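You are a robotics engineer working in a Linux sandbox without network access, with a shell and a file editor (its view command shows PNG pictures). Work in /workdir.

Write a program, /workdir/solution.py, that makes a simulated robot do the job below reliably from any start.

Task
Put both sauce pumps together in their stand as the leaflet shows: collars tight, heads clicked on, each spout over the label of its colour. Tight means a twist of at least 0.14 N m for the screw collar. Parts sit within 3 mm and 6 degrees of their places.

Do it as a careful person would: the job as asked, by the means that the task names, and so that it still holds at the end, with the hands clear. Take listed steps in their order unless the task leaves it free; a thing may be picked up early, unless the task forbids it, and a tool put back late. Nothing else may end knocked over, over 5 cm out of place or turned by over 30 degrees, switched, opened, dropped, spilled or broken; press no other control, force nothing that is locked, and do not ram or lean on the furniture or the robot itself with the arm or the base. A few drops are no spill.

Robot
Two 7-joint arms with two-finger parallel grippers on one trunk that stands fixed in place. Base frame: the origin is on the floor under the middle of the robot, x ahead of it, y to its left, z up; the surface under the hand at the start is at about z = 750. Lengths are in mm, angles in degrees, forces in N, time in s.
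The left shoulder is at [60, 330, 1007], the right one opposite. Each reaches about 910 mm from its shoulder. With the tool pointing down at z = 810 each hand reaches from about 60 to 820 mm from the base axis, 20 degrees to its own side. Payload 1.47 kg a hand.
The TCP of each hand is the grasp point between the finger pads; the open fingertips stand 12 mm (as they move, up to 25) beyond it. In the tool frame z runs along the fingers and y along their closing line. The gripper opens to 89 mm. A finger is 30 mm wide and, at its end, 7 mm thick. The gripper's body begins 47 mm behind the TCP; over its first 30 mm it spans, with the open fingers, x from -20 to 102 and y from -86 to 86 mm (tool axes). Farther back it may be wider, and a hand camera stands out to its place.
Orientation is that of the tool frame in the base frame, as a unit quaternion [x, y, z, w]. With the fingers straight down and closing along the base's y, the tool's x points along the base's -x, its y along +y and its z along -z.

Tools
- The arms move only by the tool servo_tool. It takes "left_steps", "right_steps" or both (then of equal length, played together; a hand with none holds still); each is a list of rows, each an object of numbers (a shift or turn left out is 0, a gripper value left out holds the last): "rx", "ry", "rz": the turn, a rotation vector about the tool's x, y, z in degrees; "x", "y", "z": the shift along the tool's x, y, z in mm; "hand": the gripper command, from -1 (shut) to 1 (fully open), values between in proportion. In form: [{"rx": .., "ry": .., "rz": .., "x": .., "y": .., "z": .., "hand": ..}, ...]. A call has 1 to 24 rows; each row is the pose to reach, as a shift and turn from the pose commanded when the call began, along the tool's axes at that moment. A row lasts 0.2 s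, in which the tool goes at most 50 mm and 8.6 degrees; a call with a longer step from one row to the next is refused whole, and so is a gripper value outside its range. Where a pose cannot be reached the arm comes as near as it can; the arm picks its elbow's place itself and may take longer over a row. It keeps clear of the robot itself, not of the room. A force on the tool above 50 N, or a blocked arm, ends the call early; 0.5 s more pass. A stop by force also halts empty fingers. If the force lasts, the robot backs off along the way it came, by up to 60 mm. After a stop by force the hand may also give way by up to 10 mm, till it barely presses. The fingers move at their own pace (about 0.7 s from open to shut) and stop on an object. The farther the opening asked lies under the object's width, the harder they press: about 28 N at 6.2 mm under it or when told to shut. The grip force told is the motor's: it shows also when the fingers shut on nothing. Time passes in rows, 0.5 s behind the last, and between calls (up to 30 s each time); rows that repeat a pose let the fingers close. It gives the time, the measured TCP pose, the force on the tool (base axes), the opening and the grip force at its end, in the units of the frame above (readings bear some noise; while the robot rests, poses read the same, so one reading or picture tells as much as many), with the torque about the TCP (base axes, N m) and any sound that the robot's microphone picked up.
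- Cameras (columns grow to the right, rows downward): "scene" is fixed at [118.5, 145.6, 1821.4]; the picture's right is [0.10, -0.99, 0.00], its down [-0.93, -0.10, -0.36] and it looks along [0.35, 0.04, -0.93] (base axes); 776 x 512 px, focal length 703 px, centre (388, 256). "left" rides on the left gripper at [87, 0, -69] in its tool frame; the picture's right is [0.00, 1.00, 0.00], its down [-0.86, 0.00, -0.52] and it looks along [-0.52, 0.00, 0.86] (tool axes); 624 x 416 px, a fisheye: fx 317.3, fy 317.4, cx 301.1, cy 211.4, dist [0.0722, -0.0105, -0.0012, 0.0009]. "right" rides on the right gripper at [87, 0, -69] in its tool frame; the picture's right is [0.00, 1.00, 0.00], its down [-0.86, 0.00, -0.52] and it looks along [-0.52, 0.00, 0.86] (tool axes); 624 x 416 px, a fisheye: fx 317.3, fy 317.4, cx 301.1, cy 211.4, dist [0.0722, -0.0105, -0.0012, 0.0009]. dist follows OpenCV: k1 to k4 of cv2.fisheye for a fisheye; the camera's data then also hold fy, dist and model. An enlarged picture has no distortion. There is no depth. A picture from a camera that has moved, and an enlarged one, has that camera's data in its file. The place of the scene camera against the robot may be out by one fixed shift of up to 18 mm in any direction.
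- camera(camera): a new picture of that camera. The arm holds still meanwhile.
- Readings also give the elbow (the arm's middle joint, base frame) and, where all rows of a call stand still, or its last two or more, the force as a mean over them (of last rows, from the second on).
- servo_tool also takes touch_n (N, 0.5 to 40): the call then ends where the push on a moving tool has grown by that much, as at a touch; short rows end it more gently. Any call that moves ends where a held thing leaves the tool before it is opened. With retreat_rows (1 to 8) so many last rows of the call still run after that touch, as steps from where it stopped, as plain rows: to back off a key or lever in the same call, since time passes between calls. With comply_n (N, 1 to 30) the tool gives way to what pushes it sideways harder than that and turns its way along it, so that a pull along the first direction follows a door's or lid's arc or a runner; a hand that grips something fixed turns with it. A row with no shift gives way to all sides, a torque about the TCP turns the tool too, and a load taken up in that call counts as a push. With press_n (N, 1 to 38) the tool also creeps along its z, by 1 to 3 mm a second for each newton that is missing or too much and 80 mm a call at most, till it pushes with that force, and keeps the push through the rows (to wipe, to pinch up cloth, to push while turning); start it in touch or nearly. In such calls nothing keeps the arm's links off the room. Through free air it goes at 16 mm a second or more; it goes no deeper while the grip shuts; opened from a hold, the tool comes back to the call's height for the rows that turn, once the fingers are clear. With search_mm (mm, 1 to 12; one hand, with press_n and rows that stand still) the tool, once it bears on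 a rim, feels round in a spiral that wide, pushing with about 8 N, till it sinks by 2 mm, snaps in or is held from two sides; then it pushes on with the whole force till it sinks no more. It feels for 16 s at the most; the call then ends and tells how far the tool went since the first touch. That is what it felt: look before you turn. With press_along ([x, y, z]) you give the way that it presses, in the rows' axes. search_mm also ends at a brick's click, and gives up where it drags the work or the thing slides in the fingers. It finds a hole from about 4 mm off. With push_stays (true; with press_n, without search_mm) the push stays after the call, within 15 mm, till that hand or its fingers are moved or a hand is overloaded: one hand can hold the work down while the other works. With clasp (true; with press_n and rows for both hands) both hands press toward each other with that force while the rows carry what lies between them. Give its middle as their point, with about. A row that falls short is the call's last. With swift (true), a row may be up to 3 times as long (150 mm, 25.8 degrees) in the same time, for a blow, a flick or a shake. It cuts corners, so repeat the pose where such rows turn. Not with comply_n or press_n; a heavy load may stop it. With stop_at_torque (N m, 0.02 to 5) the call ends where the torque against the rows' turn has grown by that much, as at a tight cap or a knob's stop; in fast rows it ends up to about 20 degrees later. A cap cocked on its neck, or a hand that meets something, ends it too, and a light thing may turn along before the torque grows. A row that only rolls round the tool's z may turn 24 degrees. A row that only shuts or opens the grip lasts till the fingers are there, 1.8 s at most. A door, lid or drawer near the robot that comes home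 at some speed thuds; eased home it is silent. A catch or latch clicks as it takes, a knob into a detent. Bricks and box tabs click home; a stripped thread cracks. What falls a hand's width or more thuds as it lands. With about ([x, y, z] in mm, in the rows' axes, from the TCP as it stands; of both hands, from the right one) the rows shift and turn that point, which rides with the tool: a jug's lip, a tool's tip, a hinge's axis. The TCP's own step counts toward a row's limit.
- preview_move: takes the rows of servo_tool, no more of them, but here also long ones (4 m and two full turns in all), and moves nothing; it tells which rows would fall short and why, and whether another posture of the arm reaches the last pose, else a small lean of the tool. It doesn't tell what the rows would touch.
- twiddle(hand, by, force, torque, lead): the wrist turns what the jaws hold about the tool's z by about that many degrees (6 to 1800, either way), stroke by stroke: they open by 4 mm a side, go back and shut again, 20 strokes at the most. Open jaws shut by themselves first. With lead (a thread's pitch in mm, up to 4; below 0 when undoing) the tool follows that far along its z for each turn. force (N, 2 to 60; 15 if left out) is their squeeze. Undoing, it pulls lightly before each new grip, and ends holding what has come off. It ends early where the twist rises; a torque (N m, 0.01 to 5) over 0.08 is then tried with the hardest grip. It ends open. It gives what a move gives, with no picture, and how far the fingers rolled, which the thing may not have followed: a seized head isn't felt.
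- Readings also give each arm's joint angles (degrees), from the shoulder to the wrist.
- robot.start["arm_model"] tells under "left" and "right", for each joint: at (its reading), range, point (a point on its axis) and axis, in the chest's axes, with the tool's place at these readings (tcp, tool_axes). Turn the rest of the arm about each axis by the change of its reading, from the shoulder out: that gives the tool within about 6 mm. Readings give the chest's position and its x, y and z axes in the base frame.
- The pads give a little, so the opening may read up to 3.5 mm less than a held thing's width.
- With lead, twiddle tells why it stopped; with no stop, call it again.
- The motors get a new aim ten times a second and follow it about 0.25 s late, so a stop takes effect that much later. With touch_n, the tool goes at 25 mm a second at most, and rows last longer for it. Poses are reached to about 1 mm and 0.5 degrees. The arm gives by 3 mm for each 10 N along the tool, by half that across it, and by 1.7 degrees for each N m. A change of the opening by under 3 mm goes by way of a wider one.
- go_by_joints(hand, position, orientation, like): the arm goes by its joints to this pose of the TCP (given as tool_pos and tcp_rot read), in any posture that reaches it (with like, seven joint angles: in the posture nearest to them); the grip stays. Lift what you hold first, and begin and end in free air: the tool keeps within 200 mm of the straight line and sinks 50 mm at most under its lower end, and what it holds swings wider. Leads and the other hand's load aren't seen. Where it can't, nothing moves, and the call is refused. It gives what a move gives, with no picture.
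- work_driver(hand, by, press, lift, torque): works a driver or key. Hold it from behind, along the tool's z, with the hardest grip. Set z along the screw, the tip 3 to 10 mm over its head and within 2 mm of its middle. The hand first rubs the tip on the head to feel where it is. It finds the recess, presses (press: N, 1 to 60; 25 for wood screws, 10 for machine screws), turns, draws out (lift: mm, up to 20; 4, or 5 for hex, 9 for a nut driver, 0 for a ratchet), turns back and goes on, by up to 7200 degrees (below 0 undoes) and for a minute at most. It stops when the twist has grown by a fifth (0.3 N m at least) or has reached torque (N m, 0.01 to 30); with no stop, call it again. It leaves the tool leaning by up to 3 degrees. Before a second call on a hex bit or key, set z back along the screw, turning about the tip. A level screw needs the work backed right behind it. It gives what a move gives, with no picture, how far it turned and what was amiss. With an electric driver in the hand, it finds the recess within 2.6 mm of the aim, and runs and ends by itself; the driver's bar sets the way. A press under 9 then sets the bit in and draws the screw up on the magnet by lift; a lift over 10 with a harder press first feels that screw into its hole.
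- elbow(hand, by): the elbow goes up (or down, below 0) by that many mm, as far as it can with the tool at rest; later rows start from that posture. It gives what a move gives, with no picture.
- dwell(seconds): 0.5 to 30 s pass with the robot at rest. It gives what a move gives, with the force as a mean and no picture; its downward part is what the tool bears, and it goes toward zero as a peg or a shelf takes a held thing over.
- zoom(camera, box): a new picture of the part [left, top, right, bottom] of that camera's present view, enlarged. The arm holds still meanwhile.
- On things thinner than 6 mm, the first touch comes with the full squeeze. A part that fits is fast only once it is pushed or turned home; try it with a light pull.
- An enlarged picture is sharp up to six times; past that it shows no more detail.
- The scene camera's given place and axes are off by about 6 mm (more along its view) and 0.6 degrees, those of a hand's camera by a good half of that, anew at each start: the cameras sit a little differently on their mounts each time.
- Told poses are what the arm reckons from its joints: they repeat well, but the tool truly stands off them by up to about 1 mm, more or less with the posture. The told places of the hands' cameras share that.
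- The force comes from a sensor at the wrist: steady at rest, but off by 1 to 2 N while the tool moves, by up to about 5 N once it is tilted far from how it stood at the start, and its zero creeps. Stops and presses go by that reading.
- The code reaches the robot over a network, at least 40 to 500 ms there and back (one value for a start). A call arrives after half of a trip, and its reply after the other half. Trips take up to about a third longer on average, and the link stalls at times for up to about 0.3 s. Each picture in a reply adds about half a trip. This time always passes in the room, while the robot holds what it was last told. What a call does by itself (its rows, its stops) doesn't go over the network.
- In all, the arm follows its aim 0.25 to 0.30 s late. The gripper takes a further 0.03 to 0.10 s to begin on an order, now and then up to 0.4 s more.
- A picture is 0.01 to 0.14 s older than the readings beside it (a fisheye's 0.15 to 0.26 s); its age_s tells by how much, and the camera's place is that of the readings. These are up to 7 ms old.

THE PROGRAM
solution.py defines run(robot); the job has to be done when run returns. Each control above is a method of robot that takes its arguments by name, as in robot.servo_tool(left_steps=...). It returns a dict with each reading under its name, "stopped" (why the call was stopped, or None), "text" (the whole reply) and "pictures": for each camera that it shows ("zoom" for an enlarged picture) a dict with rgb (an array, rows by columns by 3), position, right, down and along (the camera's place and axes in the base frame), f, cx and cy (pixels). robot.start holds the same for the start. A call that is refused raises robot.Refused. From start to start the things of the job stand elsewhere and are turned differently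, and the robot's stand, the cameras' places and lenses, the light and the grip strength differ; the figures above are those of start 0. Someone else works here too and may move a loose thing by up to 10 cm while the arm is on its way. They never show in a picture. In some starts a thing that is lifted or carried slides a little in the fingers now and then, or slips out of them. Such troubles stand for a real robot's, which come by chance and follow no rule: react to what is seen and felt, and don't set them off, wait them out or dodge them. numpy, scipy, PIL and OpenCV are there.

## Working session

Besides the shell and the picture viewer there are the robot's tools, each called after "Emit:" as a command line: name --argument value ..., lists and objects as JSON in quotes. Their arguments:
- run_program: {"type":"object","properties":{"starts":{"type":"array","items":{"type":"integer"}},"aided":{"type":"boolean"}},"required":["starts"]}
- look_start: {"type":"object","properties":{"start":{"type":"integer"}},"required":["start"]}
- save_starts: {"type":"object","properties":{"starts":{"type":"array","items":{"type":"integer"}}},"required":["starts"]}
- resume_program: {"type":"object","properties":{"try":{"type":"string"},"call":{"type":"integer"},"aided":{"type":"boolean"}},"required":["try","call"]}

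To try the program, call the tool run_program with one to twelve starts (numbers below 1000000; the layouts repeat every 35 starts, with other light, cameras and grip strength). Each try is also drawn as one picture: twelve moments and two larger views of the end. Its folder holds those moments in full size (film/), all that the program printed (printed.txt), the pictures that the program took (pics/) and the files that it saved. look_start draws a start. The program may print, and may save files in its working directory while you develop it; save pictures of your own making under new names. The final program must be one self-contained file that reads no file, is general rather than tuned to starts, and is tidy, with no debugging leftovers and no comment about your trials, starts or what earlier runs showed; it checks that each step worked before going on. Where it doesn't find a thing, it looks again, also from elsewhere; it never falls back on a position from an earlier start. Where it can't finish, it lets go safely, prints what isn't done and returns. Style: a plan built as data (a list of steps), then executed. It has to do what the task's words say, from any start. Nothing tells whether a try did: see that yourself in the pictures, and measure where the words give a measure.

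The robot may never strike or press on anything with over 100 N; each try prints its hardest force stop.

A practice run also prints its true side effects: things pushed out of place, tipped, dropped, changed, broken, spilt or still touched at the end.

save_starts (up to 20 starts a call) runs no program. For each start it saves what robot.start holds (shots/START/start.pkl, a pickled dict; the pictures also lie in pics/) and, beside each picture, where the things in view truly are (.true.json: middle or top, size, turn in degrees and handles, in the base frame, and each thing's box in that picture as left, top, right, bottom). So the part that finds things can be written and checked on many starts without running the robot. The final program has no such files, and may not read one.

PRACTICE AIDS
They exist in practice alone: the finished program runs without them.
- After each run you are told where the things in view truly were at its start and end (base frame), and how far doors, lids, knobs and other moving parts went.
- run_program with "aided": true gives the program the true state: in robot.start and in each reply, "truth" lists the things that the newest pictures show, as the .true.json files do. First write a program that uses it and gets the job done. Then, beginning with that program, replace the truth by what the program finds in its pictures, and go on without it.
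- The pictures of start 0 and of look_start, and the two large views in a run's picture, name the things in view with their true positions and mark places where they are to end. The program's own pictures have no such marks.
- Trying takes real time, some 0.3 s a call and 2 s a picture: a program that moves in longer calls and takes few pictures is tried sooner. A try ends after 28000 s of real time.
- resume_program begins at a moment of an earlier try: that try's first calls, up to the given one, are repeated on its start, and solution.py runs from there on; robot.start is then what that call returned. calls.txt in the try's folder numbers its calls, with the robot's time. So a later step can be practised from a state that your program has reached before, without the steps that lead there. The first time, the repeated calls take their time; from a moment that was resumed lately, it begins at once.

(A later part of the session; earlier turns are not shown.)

Emit:
run_program --starts '[70,93,95,96,100,102,104,84,91,80,88,101]' --aided true

```text
start 70: the program ran to its end; ended at 1427 s after 674 calls; force stops 0; side effects: none; picture: runs/022_start70/film.png
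truly, at the start (base frame, mm): pump stand middle [498.0, 236.0, 774.0], turned 27.0 degrees; sauce jar middle [637.0, 614.0, 802.0], turned -111.0 degrees; jar lid middle [486.0, 565.0, 767.0], turned -14.0 degrees; pump barrel middle [661.0, 103.0, 803.0], turned -66.0 degrees; valve ball middle [572.0, -59.0, 765.0], turned -108.0 degrees; pump spring middle [504.0, 103.0, 781.0], turned 22.0 degrees; pump plunger middle [734.0, -22.0, 784.0], turned 58.0 degrees; sauce jar middle [627.0, 459.0, 802.0], turned 79.0 degrees; jar lid middle [455.0, 401.0, 765.0], turned -70.0 degrees; pump barrel middle [469.0, -88.0, 811.0], turned -165.0 degrees; valve ball middle [649.0, -219.0, 757.0], turned -136.0 degrees; pump spring middle [606.0, -240.0, 781.0], turned 132.0 degrees; pump plunger middle [684.0, -210.0, 758.0], turned 41.0 degrees; screw collar middle [553.0, 69.0, 763.0], turned 107.0 degrees; red pump head middle [486.0, -13.0, 770.0], turned 113.0 degrees; screw collar middle [555.0, -125.0, 766.0], turned -14.0 degrees
truly, at the end (base frame, mm): pump stand middle [498.0, 236.0, 774.0], turned 27.0 degrees; sauce jar middle [457.0, 215.0, 802.0], turned 27.0 degrees; jar lid middle [457.0, 215.0, 849.0], turned 27.0 degrees; pump barrel middle [456.0, 215.0, 819.0], turned -65.0 degrees; valve ball middle [456.0, 215.0, 775.0], turned -64.0 degrees; pump spring middle [456.0, 215.0, 806.0], turned 20.0 degrees; pump plunger middle [456.0, 215.0, 871.0], turned -20.0 degrees; sauce jar middle [539.0, 257.0, 802.0], turned 27.0 degrees; jar lid middle [539.0, 257.0, 849.0], turned -154.0 degrees; pump barrel middle [540.0, 256.0, 819.0], turned -153.0 degrees; valve ball middle [540.0, 256.0, 775.0], turned 60.0 degrees; pump spring middle [540.0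, 256.0, 806.0], turned 79.0 degrees; pump plunger middle [540.0, 256.0, 871.0], turned -159.0 degrees; screw collar middle [456.0, 215.0, 868.0], turned 101.0 degrees; red pump head middle [467.0, 194.0, 906.0], turned 28.0 degrees; screw collar middle [540.0, 256.0, 868.0], turned -122.0 degrees
While trying to fit the collar of the green pump: the collar is not where it was thought to be.
Both pumps are put together.
sim 1427.1 real 1898 cpu 121 calls 674 views 133

start 93: the program ran to its end; ended at 1468 s after 753 calls; force stops 0; side effects: none; picture: runs/022_start93/film.png
truly, at the start (base frame, mm): pump stand middle [665.0, 235.0, 774.0], turned -90.0 degrees; sauce jar middle [607.0, 573.0, 802.0], turned -101.0 degrees; jar lid middle [723.0, 402.0, 767.0], turned -100.0 degrees; pump barrel middle [518.0, 128.0, 803.0], turned 99.0 degrees; valve ball middle [641.0, -130.0, 765.0], turned 59.0 degrees; pump spring middle [786.0, 130.0, 781.0], turned -131.0 degrees; pump plunger middle [765.0, 183.0, 784.0], turned -122.0 degrees; sauce jar middle [518.0, 246.0, 794.0], turned 138.0 degrees; jar lid middle [559.0, 398.0, 765.0], turned 175.0 degrees; pump barrel middle [722.0, -67.0, 811.0], turned -160.0 degrees; valve ball middle [458.0, -73.0, 757.0], turned -111.0 degrees; pump spring middle [680.0, 33.0, 789.0], turned -159.0 degrees; pump plunger middle [549.0, -256.0, 784.0], turned 51.0 degrees; screw collar middle [704.0, -274.0, 758.0], turned 85.0 degrees; red pump head middle [641.0, 99.0, 762.0], turned -93.0 degrees; screw collar middle [629.0, -238.0, 758.0], turned 90.0 degrees
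truly, at the end (base frame, mm): pump stand middle [665.0, 235.0, 774.0], turned -90.0 degrees; sauce jar middle [665.0, 189.0, 802.0], turned -91.0 degrees; jar lid middle [665.0, 189.0, 849.0], turned -91.0 degrees; pump barrel middle [666.0, 280.0, 819.0], turned 178.0 degrees; valve ball middle [665.0, 190.0, 775.0], turned -25.0 degrees; pump spring middle [665.0, 190.0, 806.0], turned 35.0 degrees; pump plunger middle [666.0, 280.0, 871.0], turned 146.0 degrees; sauce jar middle [665.0, 281.0, 802.0], turned 89.0 degrees; jar lid middle [666.0, 281.0, 849.0], turned 88.0 degrees; pump barrel middle [665.0, 190.0, 819.0], turned 89.0 degrees; valve ball middle [666.0, 280.0, 775.0], turned -92.0 degrees; pump plunger middle [666.0, 190.0, 871.0], turned -11.0 degrees; screw collar middle [666.0, 280.0, 868.0], turned -36.0 degrees; red pump head middle [642.0, 280.0, 906.0], turned -90.0 degrees; screw collar middle [665.0, 190.0, 868.0], turned -120.0 degrees; green pump head middle [643.0, 190.0, 907.0], turned -91.0 degrees
While trying to fit the spring of the green pump: no spring is in sight that can be taken.
Both pumps are put together.
sim 1468.4 real 2029 cpu 280 calls 753 views 142

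start 95: the program ran to its end; ended at 1368 s after 590 calls; force stops 0; side effects: none; picture: runs/022_start95/film.png
truly, at the start (base frame, mm): pump stand middle [501.0, 109.0, 774.0], turned -100.0 degrees; sauce jar middle [613.0, 432.0, 802.0], turned -108.0 degrees; jar lid middle [474.0, 500.0, 767.0], turned -85.0 degrees; pump barrel middle [573.0, -160.0, 811.0], turned 83.0 degrees; valve ball middle [488.0, -194.0, 765.0], turned 80.0 degrees; pump spring middle [597.0, -367.0, 781.0], turned 118.0 degrees; pump plunger middle [627.0, 148.0, 784.0], turned 137.0 degrees; sauce jar middle [579.0, 305.0, 799.0], turned -91.0 degrees; jar lid middle [434.0, 289.0, 765.0], turned -170.0 degrees; pump barrel middle [376.0, -79.0, 803.0], turned -157.0 degrees; valve ball middle [394.0, 124.0, 757.0], turned 137.0 degrees; pump spring middle [616.0, -158.0, 789.0], turned 2.0 degrees; pump plunger middle [589.0, -321.0, 784.0], turned 174.0 degrees; screw collar middle [518.0, -359.0, 758.0], turned 28.0 degrees; red pump head middle [616.0, 38.0, 762.0], turned 3.0 degrees; screw collar middle [418.0, -289.0, 763.0], turned -174.0 degrees
truly, at the end (base frame, mm): pump stand middle [501.0, 109.0, 774.0], turned -100.0 degrees; sauce jar middle [509.0, 154.0, 802.0], turned -100.0 degrees; jar lid middle [508.0, 154.0, 849.0], turned -101.0 degrees; pump barrel middle [494.0, 64.0, 819.0], turned -101.0 degrees; valve ball middle [494.0, 64.0, 775.0], turned 161.0 degrees; pump spring middle [509.0, 154.0, 806.0], turned 5.0 degrees; pump plunger middle [494.0, 63.0, 871.0], turned 143.0 degrees; sauce jar middle [493.0, 63.0, 802.0], turned -101.0 degrees; jar lid middle [493.0, 63.0, 849.0], turned 79.0 degrees; pump barrel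 middle [509.0, 155.0, 819.0], turned 79.0 degrees; valve ball middle [509.0, 155.0, 775.0], turned -50.0 degrees; pump spring middle [494.0, 64.0, 806.0], turned 161.0 degrees; pump plunger middle [508.0, 155.0, 871.0], turned 43.0 degrees; screw collar middle [509.0, 155.0, 868.0], turned 77.0 degrees; red pump head middle [485.0, 158.0, 906.0], turned -99.0 degrees; screw collar middle [494.0, 64.0, 868.0], turned 44.0 degrees
Both pumps are put together.
sim 1367.6 real 1740 cpu 101 calls 590 views 109

start 96: the program ran to its end; ended at 1996 s after 936 calls; force stops 0; side effects: sp head red on the floor; picture: runs/022_start96/film.png
truly, at the start (base frame, mm): pump stand middle [571.0, 127.0, 774.0], turned 78.0 degrees; sauce jar middle [607.0, 519.0, 802.0], turned -122.0 degrees; jar lid middle [495.0, 492.0, 767.0], turned 37.0 degrees; pump barrel middle [639.0, -261.0, 811.0], turned 18.0 degrees; valve ball middle [359.0, -69.0, 757.0], turned -31.0 degrees; pump spring middle [456.0, 101.0, 781.0], turned -87.0 degrees; pump plunger middle [429.0, -339.0, 784.0], turned -178.0 degrees; sauce jar middle [647.0, 394.0, 802.0], turned -167.0 degrees; jar lid middle [429.0, 352.0, 767.0], turned -167.0 degrees; pump barrel middle [455.0, -160.0, 811.0], turned 20.0 degrees; valve ball middle [381.0, -127.0, 757.0], turned 25.0 degrees; pump spring middle [475.0, -321.0, 781.0], turned -2.0 degrees; pump plunger middle [523.0, -373.0, 784.0], turned 94.0 degrees; screw collar middle [629.0, -53.0, 766.0], turned 158.0 degrees; red pump head middle [418.0, 182.0, 762.0], turned -167.0 degrees; screw collar middle [546.0, -317.0, 758.0], turned 68.0 degrees
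truly, at the end (base frame, mm): pump stand middle [571.0, 127.0, 774.0], turned 78.0 degrees; sauce jar middle [580.0, 172.0, 802.0], turned 78.0 degrees; jar lid middle [580.0, 171.0, 849.0], turned 78.0 degrees; pump barrel middle [561.0, 81.0, 819.0], turned 77.0 degrees; valve ball middle [561.0, 81.0, 775.0], turned 150.0 degrees; pump spring middle [561.0, 82.0, 806.0], turned -37.0 degrees; pump plunger middle [560.0, 82.0, 871.0], turned 37.0 degrees; sauce jar middle [561.0, 82.0, 802.0], turned -103.0 degrees; jar lid middle [561.0, 82.0, 849.0], turned 77.0 degrees; pump barrel middle [580.0, 171.0, 819.0], turned 77.0 degrees; valve ball middle [580.0, 171.0, 775.0], turned 18.0 degrees; pump spring middle [580.0, 171.0, 806.0], turned -38.0 degrees; pump plunger middle [580.0, 171.0, 871.0], turned 85.0 degrees; screw collar middle [580.0, 171.0, 868.0], turned -61.0 degrees; red pump head middle [462.0, 294.0, 12.0], turned 24.0 degrees; screw collar middle [561.0, 81.0, 868.0], turned 97.0 degrees
While trying to fit the ball of the green pump: the ball slipped out of the fingers.
While trying to fit the collar of the red pump: the collar is not where it was thought to be.
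While trying to fit the collar of the green pump: the collar slipped out of the fingers.
While trying to fit the head of the red pump: the red head slipped out of the fingers.
While trying to fit the head of the red pump: no red head is in sight that can be taken.
While trying to fit the head of the red pump: no red head is in sight that can be taken.
While trying to fit the head of the red pump: no red head is in sight that can be taken.
While trying to fit the head of the red pump: no red head is in sight that can be taken.
Not done: fit the head of the red pump; fit the head of the green pump; see that the red spout is over its label; see that the green spout is over its label
sim 1995.5 real 2862 cpu 461 calls 936 views 211

start 100: the program ran to its end; ended at 1407 s after 613 calls; force stops 0; side effects: none; picture: runs/022_start100/film.png
truly, at the start (base frame, mm): pump stand middle [643.0, 293.0, 774.0], turned -175.0 degrees; sauce jar middle [514.0, 525.0, 802.0], turned -95.0 degrees; jar lid middle [649.0, 486.0, 767.0], turned -42.0 degrees; pump barrel middle [423.0, 103.0, 803.0], turned -129.0 degrees; valve ball middle [578.0, 181.0, 757.0], turned 61.0 degrees; pump spring middle [539.0, 435.0, 781.0], turned -120.0 degrees; pump plunger middle [730.0, 19.0, 784.0], turned -24.0 degrees; sauce jar middle [602.0, 658.0, 802.0], turned 8.0 degrees; jar lid middle [445.0, 309.0, 759.0], turned 157.0 degrees; pump barrel middle [524.0, 177.0, 803.0], turned 43.0 degrees; valve ball middle [473.0, 206.0, 757.0], turned -37.0 degrees; pump spring middle [699.0, -174.0, 781.0], turned 14.0 degrees; pump plunger middle [488.0, 43.0, 792.0], turned -78.0 degrees; screw collar middle [624.0, 104.0, 766.0], turned 174.0 degrees;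 red pump head middle [517.0, -214.0, 762.0], turned -145.0 degrees; screw collar middle [629.0, -27.0, 766.0], turned 138.0 degrees
truly, at the end (base frame, mm): pump stand middle [643.0, 293.0, 774.0], turned -175.0 degrees; sauce jar middle [597.0, 288.0, 802.0], turned 4.0 degrees; jar lid middle [597.0, 288.0, 849.0], turned 4.0 degrees; pump barrel middle [688.0, 297.0, 819.0], turned -85.0 degrees; valve ball middle [598.0, 288.0, 775.0], turned 92.0 degrees; pump spring middle [688.0, 297.0, 806.0], turned 52.0 degrees; sauce jar middle [689.0, 296.0, 802.0], turned -176.0 degrees; jar lid middle [689.0, 297.0, 849.0], turned 3.0 degrees; pump barrel middle [598.0, 288.0, 819.0], turned 94.0 degrees; valve ball middle [688.0, 297.0, 775.0], turned -82.0 degrees; pump spring middle [598.0, 288.0, 806.0], turned 147.0 degrees; pump plunger middle [689.0, 297.0, 871.0], turned 122.0 degrees; screw collar middle [688.0, 297.0, 868.0], turned -143.0 degrees; red pump head middle [686.0, 320.0, 906.0], turned -175.0 degrees; screw collar middle [598.0, 288.0, 868.0], turned -117.0 degrees; green pump head middle [597.0, 310.0, 906.0], turned -175.0 degrees
Both pumps are put together.
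sim 1406.5 real 1899 cpu 117 calls 613 views 117

start 102: the program ran to its end; ended at 1150 s after 599 calls; force stops 0; side effects: none; picture: runs/022_start102/film.png
truly, at the start (base frame, mm): pump stand middle [556.0, 188.0, 774.0], turned -178.0 degrees; sauce jar middle [684.0, 513.0, 799.0], turned 62.0 degrees; jar lid middle [492.0, 550.0, 767.0], turned 37.0 degrees; pump barrel middle [594.0, -201.0, 811.0], turned 2.0 degrees; valve ball middle [686.0, 14.0, 757.0], turned -91.0 degrees; pump spring middle [365.0, -13.0, 781.0], turned 79.0 degrees; pump plunger middle [535.0, -291.0, 784.0], turned -147.0 degrees; sauce jar middle [558.0, 352.0, 800.0], turned 135.0 degrees; jar lid middle [419.0, 427.0, 767.0], turned -6.0 degrees; pump barrel middle [539.0, 42.0, 803.0], turned -60.0 degrees; valve ball middle [497.0, 97.0, 757.0], turned 76.0 degrees; pump spring middle [639.0, -274.0, 781.0], turned -178.0 degrees; pump plunger middle [448.0, 51.0, 784.0], turned -90.0 degrees; screw collar middle [444.0, -296.0, 758.0], turned 88.0 degrees; red pump head middle [404.0, -121.0, 770.0], turned 37.0 degrees; screw collar middle [607.0, 56.0, 758.0], turned 89.0 degrees
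truly, at the end (base frame, mm): pump stand middle [556.0, 188.0, 774.0], turned -178.0 degrees; sauce jar middle [510.0, 187.0, 802.0], turned -178.0 degrees; jar lid middle [602.0, 191.0, 849.0], turned -179.0 degrees; pump barrel middle [509.0, 187.0, 819.0], turned -178.0 degrees; valve ball middle [602.0, 191.0, 775.0], turned 156.0 degrees; pump spring middle [602.0, 191.0, 806.0], turned -56.0 degrees; pump plunger middle [509.0, 187.0, 872.0], turned 65.0 degrees; sauce jar middle [602.0, 191.0, 802.0], turned 2.0 degrees; jar lid middle [510.0, 187.0, 849.0], turned -179.0 degrees; pump barrel middle [602.0, 191.0, 819.0], turned -87.0 degrees; valve ball middle [509.0, 187.0, 775.0], turned -28.0 degrees; pump plunger middle [602.0, 191.0, 871.0], turned -72.0 degrees; screw collar middle [509.0, 187.0, 868.0], turned 136.0 degrees; red pump head middle [600.0, 214.0, 906.0], turned -178.0 degrees; screw collar middle [602.0, 191.0, 868.0], turned 107.0 degrees; green pump head middle [507.0, 209.0, 907.0], turned -177.0 degrees
Both pumps are put together.
sim 1149.7 real 1602 cpu 104 calls 599 views 111

start 104: the program ran to its end; ended at 1106 s after 599 calls; force stops 0; side effects: none; picture: runs/022_start104/film.png
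truly, at the start (base frame, mm): pump stand middle [619.0, 244.0, 774.0], turned -4.0 degrees; sauce jar middle [464.0, 648.0, 798.0], turned 105.0 degrees; jar lid middle [452.0, 263.0, 759.0], turned 94.0 degrees; pump barrel middle [666.0, -64.0, 811.0], turned 6.0 degrees; valve ball middle [455.0, -119.0, 765.0], turned -14.0 degrees; pump spring middle [543.0, -176.0, 789.0], turned 139.0 degrees; pump plunger middle [501.0, 111.0, 784.0], turned -83.0 degrees; sauce jar middle [679.0, 615.0, 802.0], turned -150.0 degrees; jar lid middle [539.0, 392.0, 765.0], turned 115.0 degrees; pump barrel middle [666.0, -245.0, 803.0], turned 85.0 degrees; valve ball middle [414.0, -157.0, 757.0], turned 114.0 degrees; pump spring middle [439.0, 195.0, 781.0], turned 73.0 degrees; pump plunger middle [664.0, 59.0, 792.0], turned 70.0 degrees; screw collar middle [544.0, 42.0, 766.0], turned -47.0 degrees; red pump head middle [607.0, 29.0, 770.0], turned -179.0 degrees; screw collar middle [599.0, 116.0, 758.0], turned 160.0 degrees
truly, at the end (base frame, mm): pump stand middle [619.0, 244.0, 774.0], turned -4.0 degrees; sauce jar middle [665.0, 240.0, 802.0], turned -5.0 degrees; jar lid middle [665.0, 240.0, 849.0], turned -6.0 degrees; pump barrel middle [573.0, 247.0, 819.0], turned -7.0 degrees; valve ball middle [665.0, 239.0, 775.0], turned -53.0 degrees; pump spring middle [665.0, 239.0, 807.0], turned 143.0 degrees; pump plunger middle [573.0, 246.0, 871.0], turned -59.0 degrees; sauce jar middle [573.0, 247.0, 802.0], turned 175.0 degrees; jar lid middle [573.0, 247.0, 849.0], turned 174.0 degrees; pump barrel middle [665.0, 239.0, 819.0], turned 175.0 degrees; valve ball middle [573.0, 247.0, 775.0], turned -160.0 degrees; pump spring middle [573.0, 246.0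, 806.0], turned -90.0 degrees; pump plunger middle [665.0, 239.0, 872.0], turned 93.0 degrees; screw collar middle [665.0, 239.0, 868.0], turned 53.0 degrees; red pump head middle [571.0, 223.0, 906.0], turned -4.0 degrees; screw collar middle [573.0, 247.0, 868.0], turned 168.0 degrees
While trying to fit the jar of the green pump: the jar lies the other way up.
Both pumps are put together.
sim 1106.0 real 1544 cpu 89 calls 599 views 111

start 84: the program ran to its end; ended at 2318 s after 1067 calls; force stops 0; side effects: none; picture: runs/022_start84/film.png
truly, at the start (base frame, mm): pump stand middle [615.0, 235.0, 774.0], turned -90.0 degrees; sauce jar middle [752.0, 523.0, 798.0], turned -25.0 degrees; jar lid middle [618.0, 373.0, 763.0], turned 89.0 degrees; pump barrel middle [639.0, -181.0, 811.0], turned 178.0 degrees; valve ball middle [576.0, 112.0, 757.0], turned -109.0 degrees; pump spring middle [683.0, -93.0, 789.0], turned -33.0 degrees; pump plunger middle [429.0, 60.0, 784.0], turned -5.0 degrees; sauce jar middle [466.0, 597.0, 802.0], turned 92.0 degrees; jar lid middle [467.0, 243.0, 759.0], turned 56.0 degrees; pump barrel middle [605.0, 89.0, 785.0], turned -7.0 degrees; valve ball middle [695.0, -44.0, 765.0], turned 45.0 degrees; pump spring middle [632.0, -87.0, 789.0], turned 18.0 degrees; pump plunger middle [624.0, -245.0, 784.0], turned 77.0 degrees; screw collar middle [438.0, -137.0, 764.0], turned 125.0 degrees; red pump head middle [489.0, -43.0, 770.0], turned 58.0 degrees; screw collar middle [683.0, 93.0, 758.0], turned 94.0 degrees
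truly, at the end (base frame, mm): pump stand middle [615.0, 235.0, 774.0], turned -90.0 degrees; sauce jar middle [615.0, 188.0, 802.0], turned -90.0 degrees; jar lid middle [615.0, 188.0, 849.0], turned 90.0 degrees; pump barrel middle [615.0, 281.0, 819.0], turned -91.0 degrees; valve ball middle [615.0, 281.0, 775.0], turned 135.0 degrees; pump spring middle [615.0, 282.0, 806.0], turned -135.0 degrees; pump plunger middle [615.0, 282.0, 871.0], turned -155.0 degrees; sauce jar middle [615.0, 281.0, 802.0], turned 89.0 degrees; jar lid middle [615.0, 281.0, 849.0], turned -92.0 degrees; pump barrel middle [615.0, 187.0, 819.0], turned 180.0 degrees; pump spring middle [615.0, 187.0, 806.0], turned 91.0 degrees; pump plunger middle [615.0, 187.0, 871.0], turned 18.0 degrees; screw collar middle [615.0, 187.0, 868.0], turned -158.0 degrees; red pump head middle [591.0, 282.0, 906.0], turned -90.0 degrees; screw collar middle [615.0, 281.0, 868.0], turned -72.0 degrees; green pump head middle [591.0, 187.0, 906.0], turned -90.0 degrees
While trying to fit the spring of the green pump: no spring is in sight that can be taken.
While trying to fit the spring of the green pump: the spring is not where it was thought to be.
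While trying to fit the spring of the green pump: no spring is in sight that can be taken.
While trying to fit the spring of the green pump: no spring is in sight that can be taken.
Both pumps are put together.
sim 2318.2 real 4295 cpu 1059 calls 1067 views 235

start 91: the program ran to its end; ended at 1261 s after 633 calls; force stops 0; side effects: none; picture: runs/022_start91/film.png
truly, at the start (base frame, mm): pump stand middle [462.0, 268.0, 774.0], turned -7.0 degrees; sauce jar middle [691.0, 553.0, 798.0], turned 6.0 degrees; jar lid middle [474.0, 626.0, 765.0], turned 90.0 degrees; pump barrel middle [400.0, 138.0, 803.0], turned 137.0 degrees; valve ball middle [620.0, 76.0, 757.0], turned 68.0 degrees; pump spring middle [490.0, 96.0, 781.0], turned -25.0 degrees; pump plunger middle [416.0, -32.0, 792.0], turned -104.0 degrees; sauce jar middle [600.0, 453.0, 802.0], turned -94.0 degrees; jar lid middle [445.0, 538.0, 767.0], turned 90.0 degrees; pump barrel middle [560.0, -55.0, 811.0], turned 127.0 degrees; valve ball middle [623.0, -78.0, 765.0], turned -13.0 degrees; pump spring middle [685.0, 197.0, 781.0], turned -103.0 degrees; pump plunger middle [691.0, 151.0, 784.0], turned 168.0 degrees; screw collar middle [471.0, 33.0, 766.0], turned -81.0 degrees; red pump head middle [362.0, -115.0, 761.0], turned -56.0 degrees; screw collar middle [607.0, 224.0, 758.0], turned -84.0 degrees
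truly, at the end (base frame, mm): pump stand middle [462.0, 268.0, 774.0], turned -7.0 degrees; sauce jar middle [508.0, 263.0, 802.0], turned -7.0 degrees; jar lid middle [508.0, 263.0, 849.0], turned -8.0 degrees; pump barrel middle [508.0, 263.0, 819.0], turned 172.0 degrees; valve ball middle [417.0, 274.0, 775.0], turned -130.0 degrees; pump spring middle [417.0, 273.0, 806.0], turned -177.0 degrees; pump plunger middle [417.0, 273.0, 871.0], turned 112.0 degrees; sauce jar middle [417.0, 274.0, 802.0], turned -7.0 degrees; jar lid middle [417.0, 274.0, 849.0], turned 172.0 degrees; pump barrel middle [417.0, 274.0, 819.0], turned -8.0 degrees; valve ball middle [508.0, 263.0, 775.0], turned -42.0 degrees; pump spring middle [508.0, 262.0, 806.0], turned 72.0 degrees; screw collar middle [417.0, 274.0, 868.0], turned 155.0 degrees; red pump head middle [414.0, 250.0, 906.0], turned -6.0 degrees; screw collar middle [508.0, 263.0, 868.0], turned 163.0 degrees; green pump head middle [505.0, 239.0, 907.0], turned -7.0 degrees
Both pumps are put together.
sim 1260.9 real 1820 cpu 109 calls 633 views 119

start 80: the program ran to its end; ended at 1551 s after 838 calls; force stops 0; side effects: none; picture: runs/022_start80/film.png
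truly, at the start (base frame, mm): pump stand middle [748.0, 189.0, 774.0], turned 74.0 degrees; sauce jar middle [801.0, 590.0, 799.0], turned 176.0 degrees; jar lid middle [608.0, 497.0, 767.0], turned 39.0 degrees; pump barrel middle [791.0, -74.0, 811.0], turned 33.0 degrees; valve ball middle [758.0, 48.0, 757.0], turned 0.0 degrees; pump spring middle [629.0, -135.0, 789.0], turned -165.0 degrees; pump plunger middle [525.0, 56.0, 784.0], turned 82.0 degrees; sauce jar middle [712.0, 599.0, 799.0], turned 156.0 degrees; jar lid middle [653.0, 366.0, 767.0], turned -168.0 degrees; pump barrel middle [598.0, -338.0, 803.0], turned 65.0 degrees; valve ball middle [606.0, 154.0, 757.0], turned 171.0 degrees; pump spring middle [756.0, -240.0, 781.0], turned -93.0 degrees; pump plunger middle [640.0, -75.0, 792.0], turned 75.0 degrees; screw collar middle [550.0, 174.0, 758.0], turned 89.0 degrees; red pump head middle [755.0, -321.0, 762.0], turned -15.0 degrees; screw collar middle [525.0, -225.0, 762.0], turned 116.0 degrees
truly, at the end (base frame, mm): pump stand middle [748.0, 189.0, 774.0], turned 74.0 degrees; sauce jar middle [761.0, 233.0, 802.0], turned -107.0 degrees; jar lid middle [761.0, 233.0, 849.0], turned -108.0 degrees; pump barrel middle [761.0, 234.0, 819.0], turned 161.0 degrees; pump spring middle [761.0, 234.0, 806.0], turned -162.0 degrees; pump plunger middle [736.0, 145.0, 871.0], turned 127.0 degrees; sauce jar middle [735.0, 145.0, 802.0], turned 73.0 degrees; jar lid middle [735.0, 145.0, 849.0], turned -108.0 degrees; pump barrel middle [735.0, 145.0, 819.0], turned 74.0 degrees; valve ball middle [735.0, 145.0, 775.0], turned -19.0 degrees; pump spring middle [735.0, 145.0, 806.0], turned -148.0 degrees; pump plunger middle [761.0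, 234.0, 871.0], turned -24.0 degrees; screw collar middle [761.0, 234.0, 868.0], turned -49.0 degrees; red pump head middle [758.0, 138.0, 907.0], turned 73.0 degrees; screw collar middle [735.0, 145.0, 868.0], turned -171.0 degrees; green pump head middle [784.0, 228.0, 906.0], turned 74.0 degrees
While trying to fit the jar of the green pump: the fingers did not get round the jar.
While trying to fit the spring of the red pump: the spring slipped out of the fingers.
Both pumps are put together.
sim 1551.3 real 1969 cpu 126 calls 838 views 154

start 88: the program ran to its end; ended at 1755 s after 862 calls; force stops 0; side effects: none; picture: runs/022_start88/film.png
truly, at the start (base frame, mm): pump stand middle [484.0, 233.0, 774.0], turned 73.0 degrees; sauce jar middle [626.0, 567.0, 799.0], turned -80.0 degrees; jar lid middle [614.0, 451.0, 764.0], turned -159.0 degrees; pump barrel middle [455.0, -226.0, 811.0], turned 96.0 degrees; valve ball middle [332.0, 237.0, 757.0], turned -81.0 degrees; pump spring middle [368.0, -67.0, 789.0], turned 116.0 degrees; pump plunger middle [549.0, -226.0, 792.0], turned 81.0 degrees; sauce jar middle [448.0, 424.0, 802.0], turned -28.0 degrees; jar lid middle [343.0, 135.0, 759.0], turned -9.0 degrees; pump barrel middle [620.0, -54.0, 803.0], turned 175.0 degrees; valve ball middle [493.0, -60.0, 765.0], turned -42.0 degrees; pump spring middle [434.0, 76.0, 781.0], turned -42.0 degrees; pump plunger middle [620.0, -169.0, 786.0], turned 120.0 degrees; screw collar middle [528.0, 86.0, 758.0], turned 95.0 degrees; red pump head middle [515.0, -137.0, 770.0], turned 169.0 degrees; screw collar middle [371.0, -282.0, 758.0], turned -138.0 degrees
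truly, at the end (base frame, mm): pump stand middle [484.0, 233.0, 774.0], turned 73.0 degrees; sauce jar middle [499.0, 277.0, 802.0], turned -108.0 degrees; jar lid middle [499.0, 277.0, 849.0], turned -109.0 degrees; pump barrel middle [499.0, 278.0, 819.0], turned 161.0 degrees; valve ball middle [470.0, 191.0, 775.0], turned 115.0 degrees; pump spring middle [499.0, 278.0, 806.0], turned 167.0 degrees; pump plunger middle [470.0, 191.0, 871.0], turned 120.0 degrees; sauce jar middle [470.0, 190.0, 802.0], turned -108.0 degrees; jar lid middle [470.0, 190.0, 849.0], turned -109.0 degrees; pump barrel middle [470.0, 191.0, 819.0], turned 160.0 degrees; valve ball middle [499.0, 278.0, 775.0], turned -66.0 degrees; pump spring middle [470.0, 191.0, 806.0], turned -55.0 degrees; pump plunger middle [499.0, 278.0, 871.0], turned -138.0 degrees; screw collar middle [470.0, 191.0, 868.0], turned 75.0 degrees; red pump head middle [492.0, 185.0, 907.0], turned 73.0 degrees; screw collar middle [499.0, 278.0, 868.0], turned -81.0 degrees
While trying to fit the jar of the red pump: the jar is not where it was thought to be.
While trying to fit the jar of the red pump: the jar slipped out of the fingers.
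While trying to fit the lid of the red pump: the lid slipped out of the fingers.
While trying to fit the lid of the green pump: the lid slipped out of the fingers.
While trying to fit the plunger of the green pump: the plunger is not where it was thought to be.
While trying to fit the head of the red pump: the fingers did not get round the red head.
Both pumps are put together.
sim 1754.6 real 2144 cpu 191 calls 862 views 170

start 101: the program ran to its end; ended at 2307 s after 1139 calls; force stops 0; side effects: sp head green on the floor; picture: runs/022_start101/film.png
truly, at the start (base frame, mm): pump stand middle [716.0, 141.0, 774.0], turned -98.0 degrees; sauce jar middle [782.0, 422.0, 798.0], turned -115.0 degrees; jar lid middle [527.0, 515.0, 767.0], turned 48.0 degrees; pump barrel middle [531.0, -56.0, 811.0], turned 65.0 degrees; valve ball middle [473.0, 191.0, 757.0], turned -15.0 degrees; pump spring middle [588.0, -333.0, 781.0], turned 16.0 degrees; pump plunger middle [617.0, -29.0, 784.0], turned 54.0 degrees; sauce jar middle [639.0, 352.0, 802.0], turned 10.0 degrees; jar lid middle [559.0, 242.0, 759.0], turned 103.0 degrees; pump barrel middle [470.0, -211.0, 803.0], turned 92.0 degrees; valve ball middle [614.0, -168.0, 765.0], turned -12.0 degrees; pump spring middle [783.0, -101.0, 759.0], turned 91.0 degrees; pump plunger middle [554.0, 5.0, 784.0], turned 164.0 degrees; screw collar middle [639.0, -294.0, 763.0], turned -167.0 degrees; red pump head middle [519.0, 63.0, 762.0], turned -81.0 degrees; screw collar middle [735.0, -335.0, 758.0], turned 34.0 degrees
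truly, at the end (base frame, mm): pump stand middle [716.0, 141.0, 774.0], turned -98.0 degrees; sauce jar middle [710.0, 96.0, 802.0], turned 82.0 degrees; jar lid middle [723.0, 187.0, 849.0], turned 81.0 degrees; pump barrel middle [710.0, 97.0, 819.0], turned -100.0 degrees; valve ball middle [723.0, 188.0, 775.0], turned 142.0 degrees; pump spring middle [723.0, 188.0, 806.0], turned -87.0 degrees; pump plunger middle [711.0, 97.0, 871.0], turned 103.0 degrees; sauce jar middle [722.0, 187.0, 802.0], turned -99.0 degrees; jar lid middle [710.0, 96.0, 849.0], turned 82.0 degrees; pump barrel middle [723.0, 188.0, 819.0], turned -11.0 degrees; valve ball middle [710.0, 97.0, 775.0], turned -168.0 degrees; pump plunger middle [723.0, 188.0, 871.0], turned -156.0 degrees; screw collar middle [710.0, 97.0, 868.0], turned 1.0 degrees; red pump head middle [700.0, 192.0, 907.0], turned -98.0 degrees; screw collar middle [723.0, 188.0, 868.0], turned -82.0 degrees; green pump head middle [154.0, 446.0, 11.0], turned -78.0 degrees
While trying to fit the jar of the green pump: the jar lies the other way up.
While trying to fit the jar of the green pump: the jar is not where it was thought to be.
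While trying to fit the jar of the green pump: the jar slipped out of the fingers.
While trying to fit the head of the green pump: the green head slipped out of the fingers.
While trying to fit the head of the green pump: no green head is in sight that can be taken.
While trying to fit the head of the green pump: no green head is in sight that can be taken.
While trying to fit the head of the green pump: no green head is in sight that can be taken.
While trying to fit the head of the green pump: no green head is in sight that can be taken.
Not done: fit the head of the green pump; see that the red spout is over its label; see that the green spout is over its label
sim 2307.1 real 3316 cpu 529 calls 1139 views 241
```

```bash
cd /workdir; for r in 96 101; do grep -n -B9 -A2 "head slipped" runs/022_start$r/log.txt | cut -c1-220 | tr -s ' '; echo; done; grep -h "left the tool" runs/022*/log.txt | cut -c1-200; ls runs/022_start96 runs/022_start96/film
```

```text
331- 1310 #636 pick red head [417. 181.8 763.1] t1 cost 0.9 right tilt 1 yaw 103 tip [ 6. -0. 11.] w32.9
332- 1325 #643 fit119 v121 red head b=3.31 d=[0.5 0.1 0.1] r=[ 0.3 -0. -0.1] tilt 0.3 err [-0.5 -0.1 1.2] truetilt 0
333- 1330 #644 . servo_tool [421.3 165.7 826.5] F [ 0. -0.7 -0.1] gap 55.2 []
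334- 1331 #646 fit120 v122 red head b=3.30 d=[-0. 0. -0.] r=[ 0.2 0. -0. ] tilt 0.1 err [-0.5 -0.1 1.2] truetilt 0
335- 1335 #648 . servo_tool [421.3 164.7 786. ] F [ 0.3 -0.6 -0.1] gap 47.2 []
336- 1338 #650 weigh [ 0.1 0. -0.5] 0.5 gap 32.8
337- 1339 #651 gap 32.8 sq 23.3
338- 1339 #651 insert head red [560.4 79.8 893.6]
339- 1342 #653 . servo_tool [425.1 162.5 966.9] F [ 0.3 -0.1 -0.1] gap 0.0 ['heard: thud, thud, thud, thud', 'stopped in row 3 : the held thing left the tool']
340: 1342 #653 !! While trying to fit the head of the red pump: the red head slipped out of the fingers.
341- 1345 #655 look_round [425.1 162.5 966.9]
342- 1378 #676 scene5 5 views: gh:2.8 missing {'red head': 1}

444- 1647 #839 pick green head [512. 95.6 762.7] t0 cost 0.4 left tilt 7 yaw -105 tip [-1.2 0.3 11.1] w32.9
445- 1660 #846 fit162 v154 green head b=3.22 d=[ 1.2 -1. 0. ] r=[0.1 0.2 0.1] tilt 0.1 
446- 1665 #847 . servo_tool [514.4 78.5 825.3] F [ 0.1 -0.9 0.2] gap 55.7 []
447- 1666 #849 fit163 v155 green head b=3.02 d=[ 0.2 -0.1 0.5] r=[-0.3 -0.1 0.1] tilt 0.4 
448- 1670 #851 . servo_tool [514.2 73.4 785.9] F [ 0.2 -0.9 0.1] gap 47.7 []
449- 1673 #853 weigh [-0.3 0.1 -0.2] 0.4 gap 31.7
450- 1674 #854 gap 31.7 sq 27.7
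451- 1674 #854 insert head green [710.2 96.8 893.7]
452- 1680 #856 . servo_tool [636.9 108.9 986.4] F [ 0.1 -0.9 -0.3] gap 0.0 ['heard: thud, thud', 'stopped in row 13 : the held thing left the tool']
453: 1680 #856 !! While trying to fit the head of the green pump: the green head slipped out of the fingers.
454- 1680 #856 look_round [636.9 108.9 986.4]
455- 1681 #857 . servo_tool [ 636.6 108.8 1004. ] F [-0.1 -0.9 -0.2] gap 0.0 ['heard: thud, thud']

   488 #261    . servo_tool [676.8 399.5 948.9] F [-0.2 -0.1  0. ] gap 0.0 ['stopped in row 3 : the held thing left the tool']
  1680 #856    . servo_tool [636.9 108.9 986.4] F [ 0.1 -0.9 -0.3] gap 0.0 ['heard: thud, thud', 'stopped in row 13 : the held thing left the tool']
   720 #428    . servo_tool [716.9  48.8 978.7] F [-0.2  0.1 -0.4] gap 0.0 ['heard: thud', 'stopped in row 11 : the held thing left the tool']
   430 #209    . servo_tool [552.8 316.8 944.7] F [-1.6 -1.6  1.1] gap 0.0 ['heard: thud', 'stopped in row 7 : the held thing left the tool']
   596 #302    . servo_tool [461.3 497.7 844.1] F [-1.3 -0.8  0.5] gap 0.0 ['stopped in row 13 : the held thing left the tool']
   512 #274    . servo_tool [475.8 -34.3 931.6] F [ 0.7  0.7 -0.7] gap 0.0 ['heard: thud', 'stopped in row 7 : the held thing left the tool']
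  1094 #559    . servo_tool [626.8 -50.1 958.1] F [ 0.2  0.1 -0.6] gap 0.0 ['stopped in row 5 : the held thing left the tool']
  1342 #653    . servo_tool [425.1 162.5 966.9] F [ 0.3 -0.1 -0.1] gap 0.0 ['heard: thud, thud, thud, thud', 'stopped in row 3 : the held thing left the tool']
runs/022_start96:
calls.txt
film
film.png
log.txt
pics
printed.txt
rec.pkl
solution.py

runs/022_start96/film:
00_0s.png
01_60s.png
02_105s.png
03_206s.png
04_290s.png
05_451s.png
06_622s.png
07_903s.png
08_1075s.png
09_1335s.png
10_1601s.png
11_1996s.png
```

View /workdir/runs/022_start96/film.png

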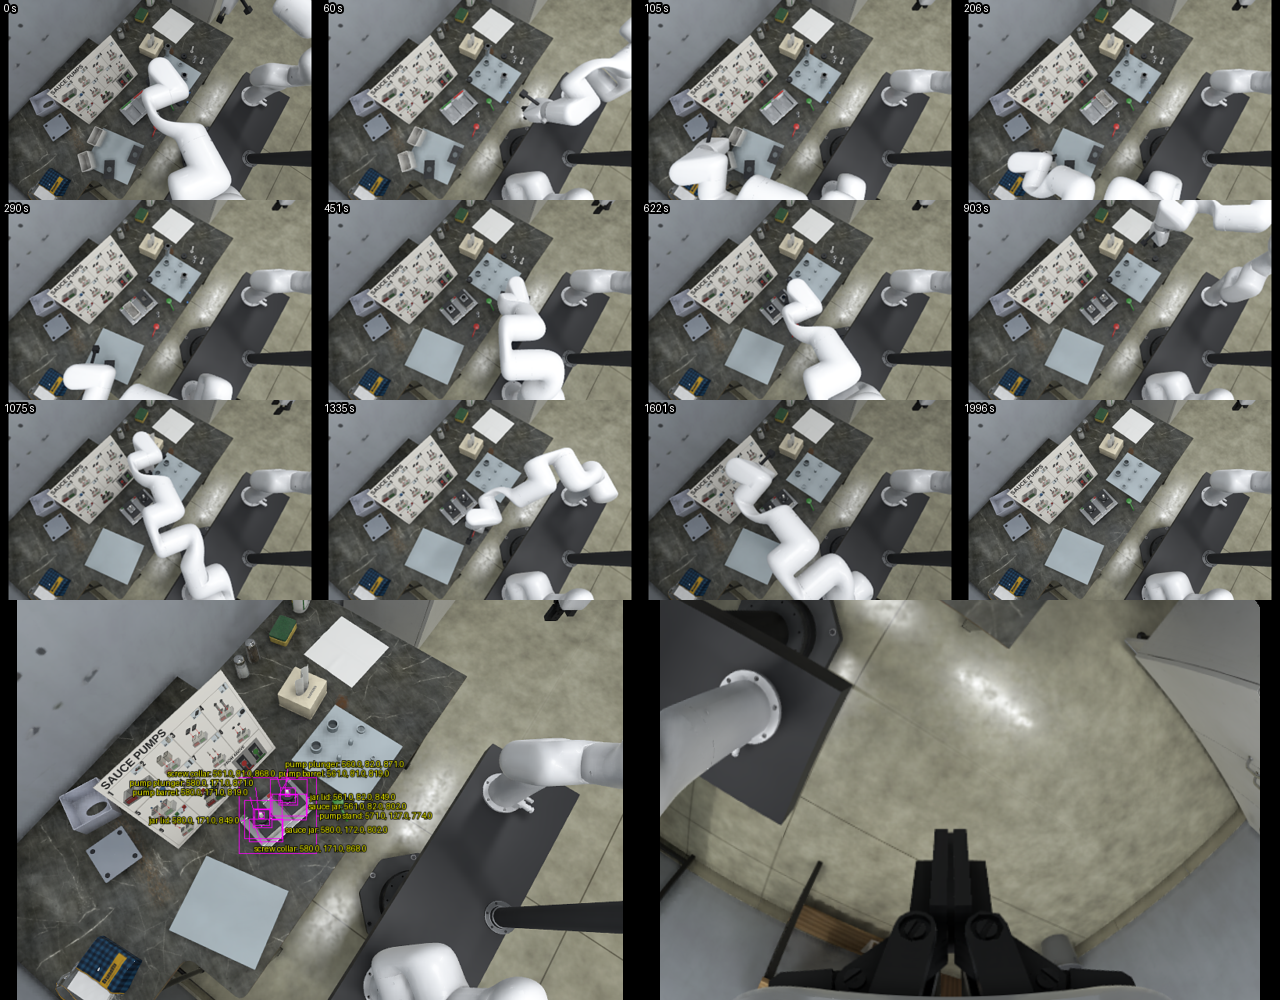

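```bash
cd /workdir && wc -l src/* && ls runs | tail -20
```

```text
    96 src/a_geom.py
    82 src/b_kin.py
   218 src/c_shapes.py
   258 src/d_hand.py
   140 src/e_fit.py
    83 src/f_calib.py
   125 src/g_volume.py
   316 src/h_find.py
   198 src/i_scene.py
   268 src/j_plan.py
   531 src/k_skills.py
    63 src/l_main.py
  2378 total
021_start19
021_start22
021_start27
021_start28
021_start29
021_start33
021_start45
021_start47
022_start100
022_start101
022_start102
022_start104
022_start70
022_start80
022_start84
022_start88
022_start91
022_start93
022_start95
022_start96
```

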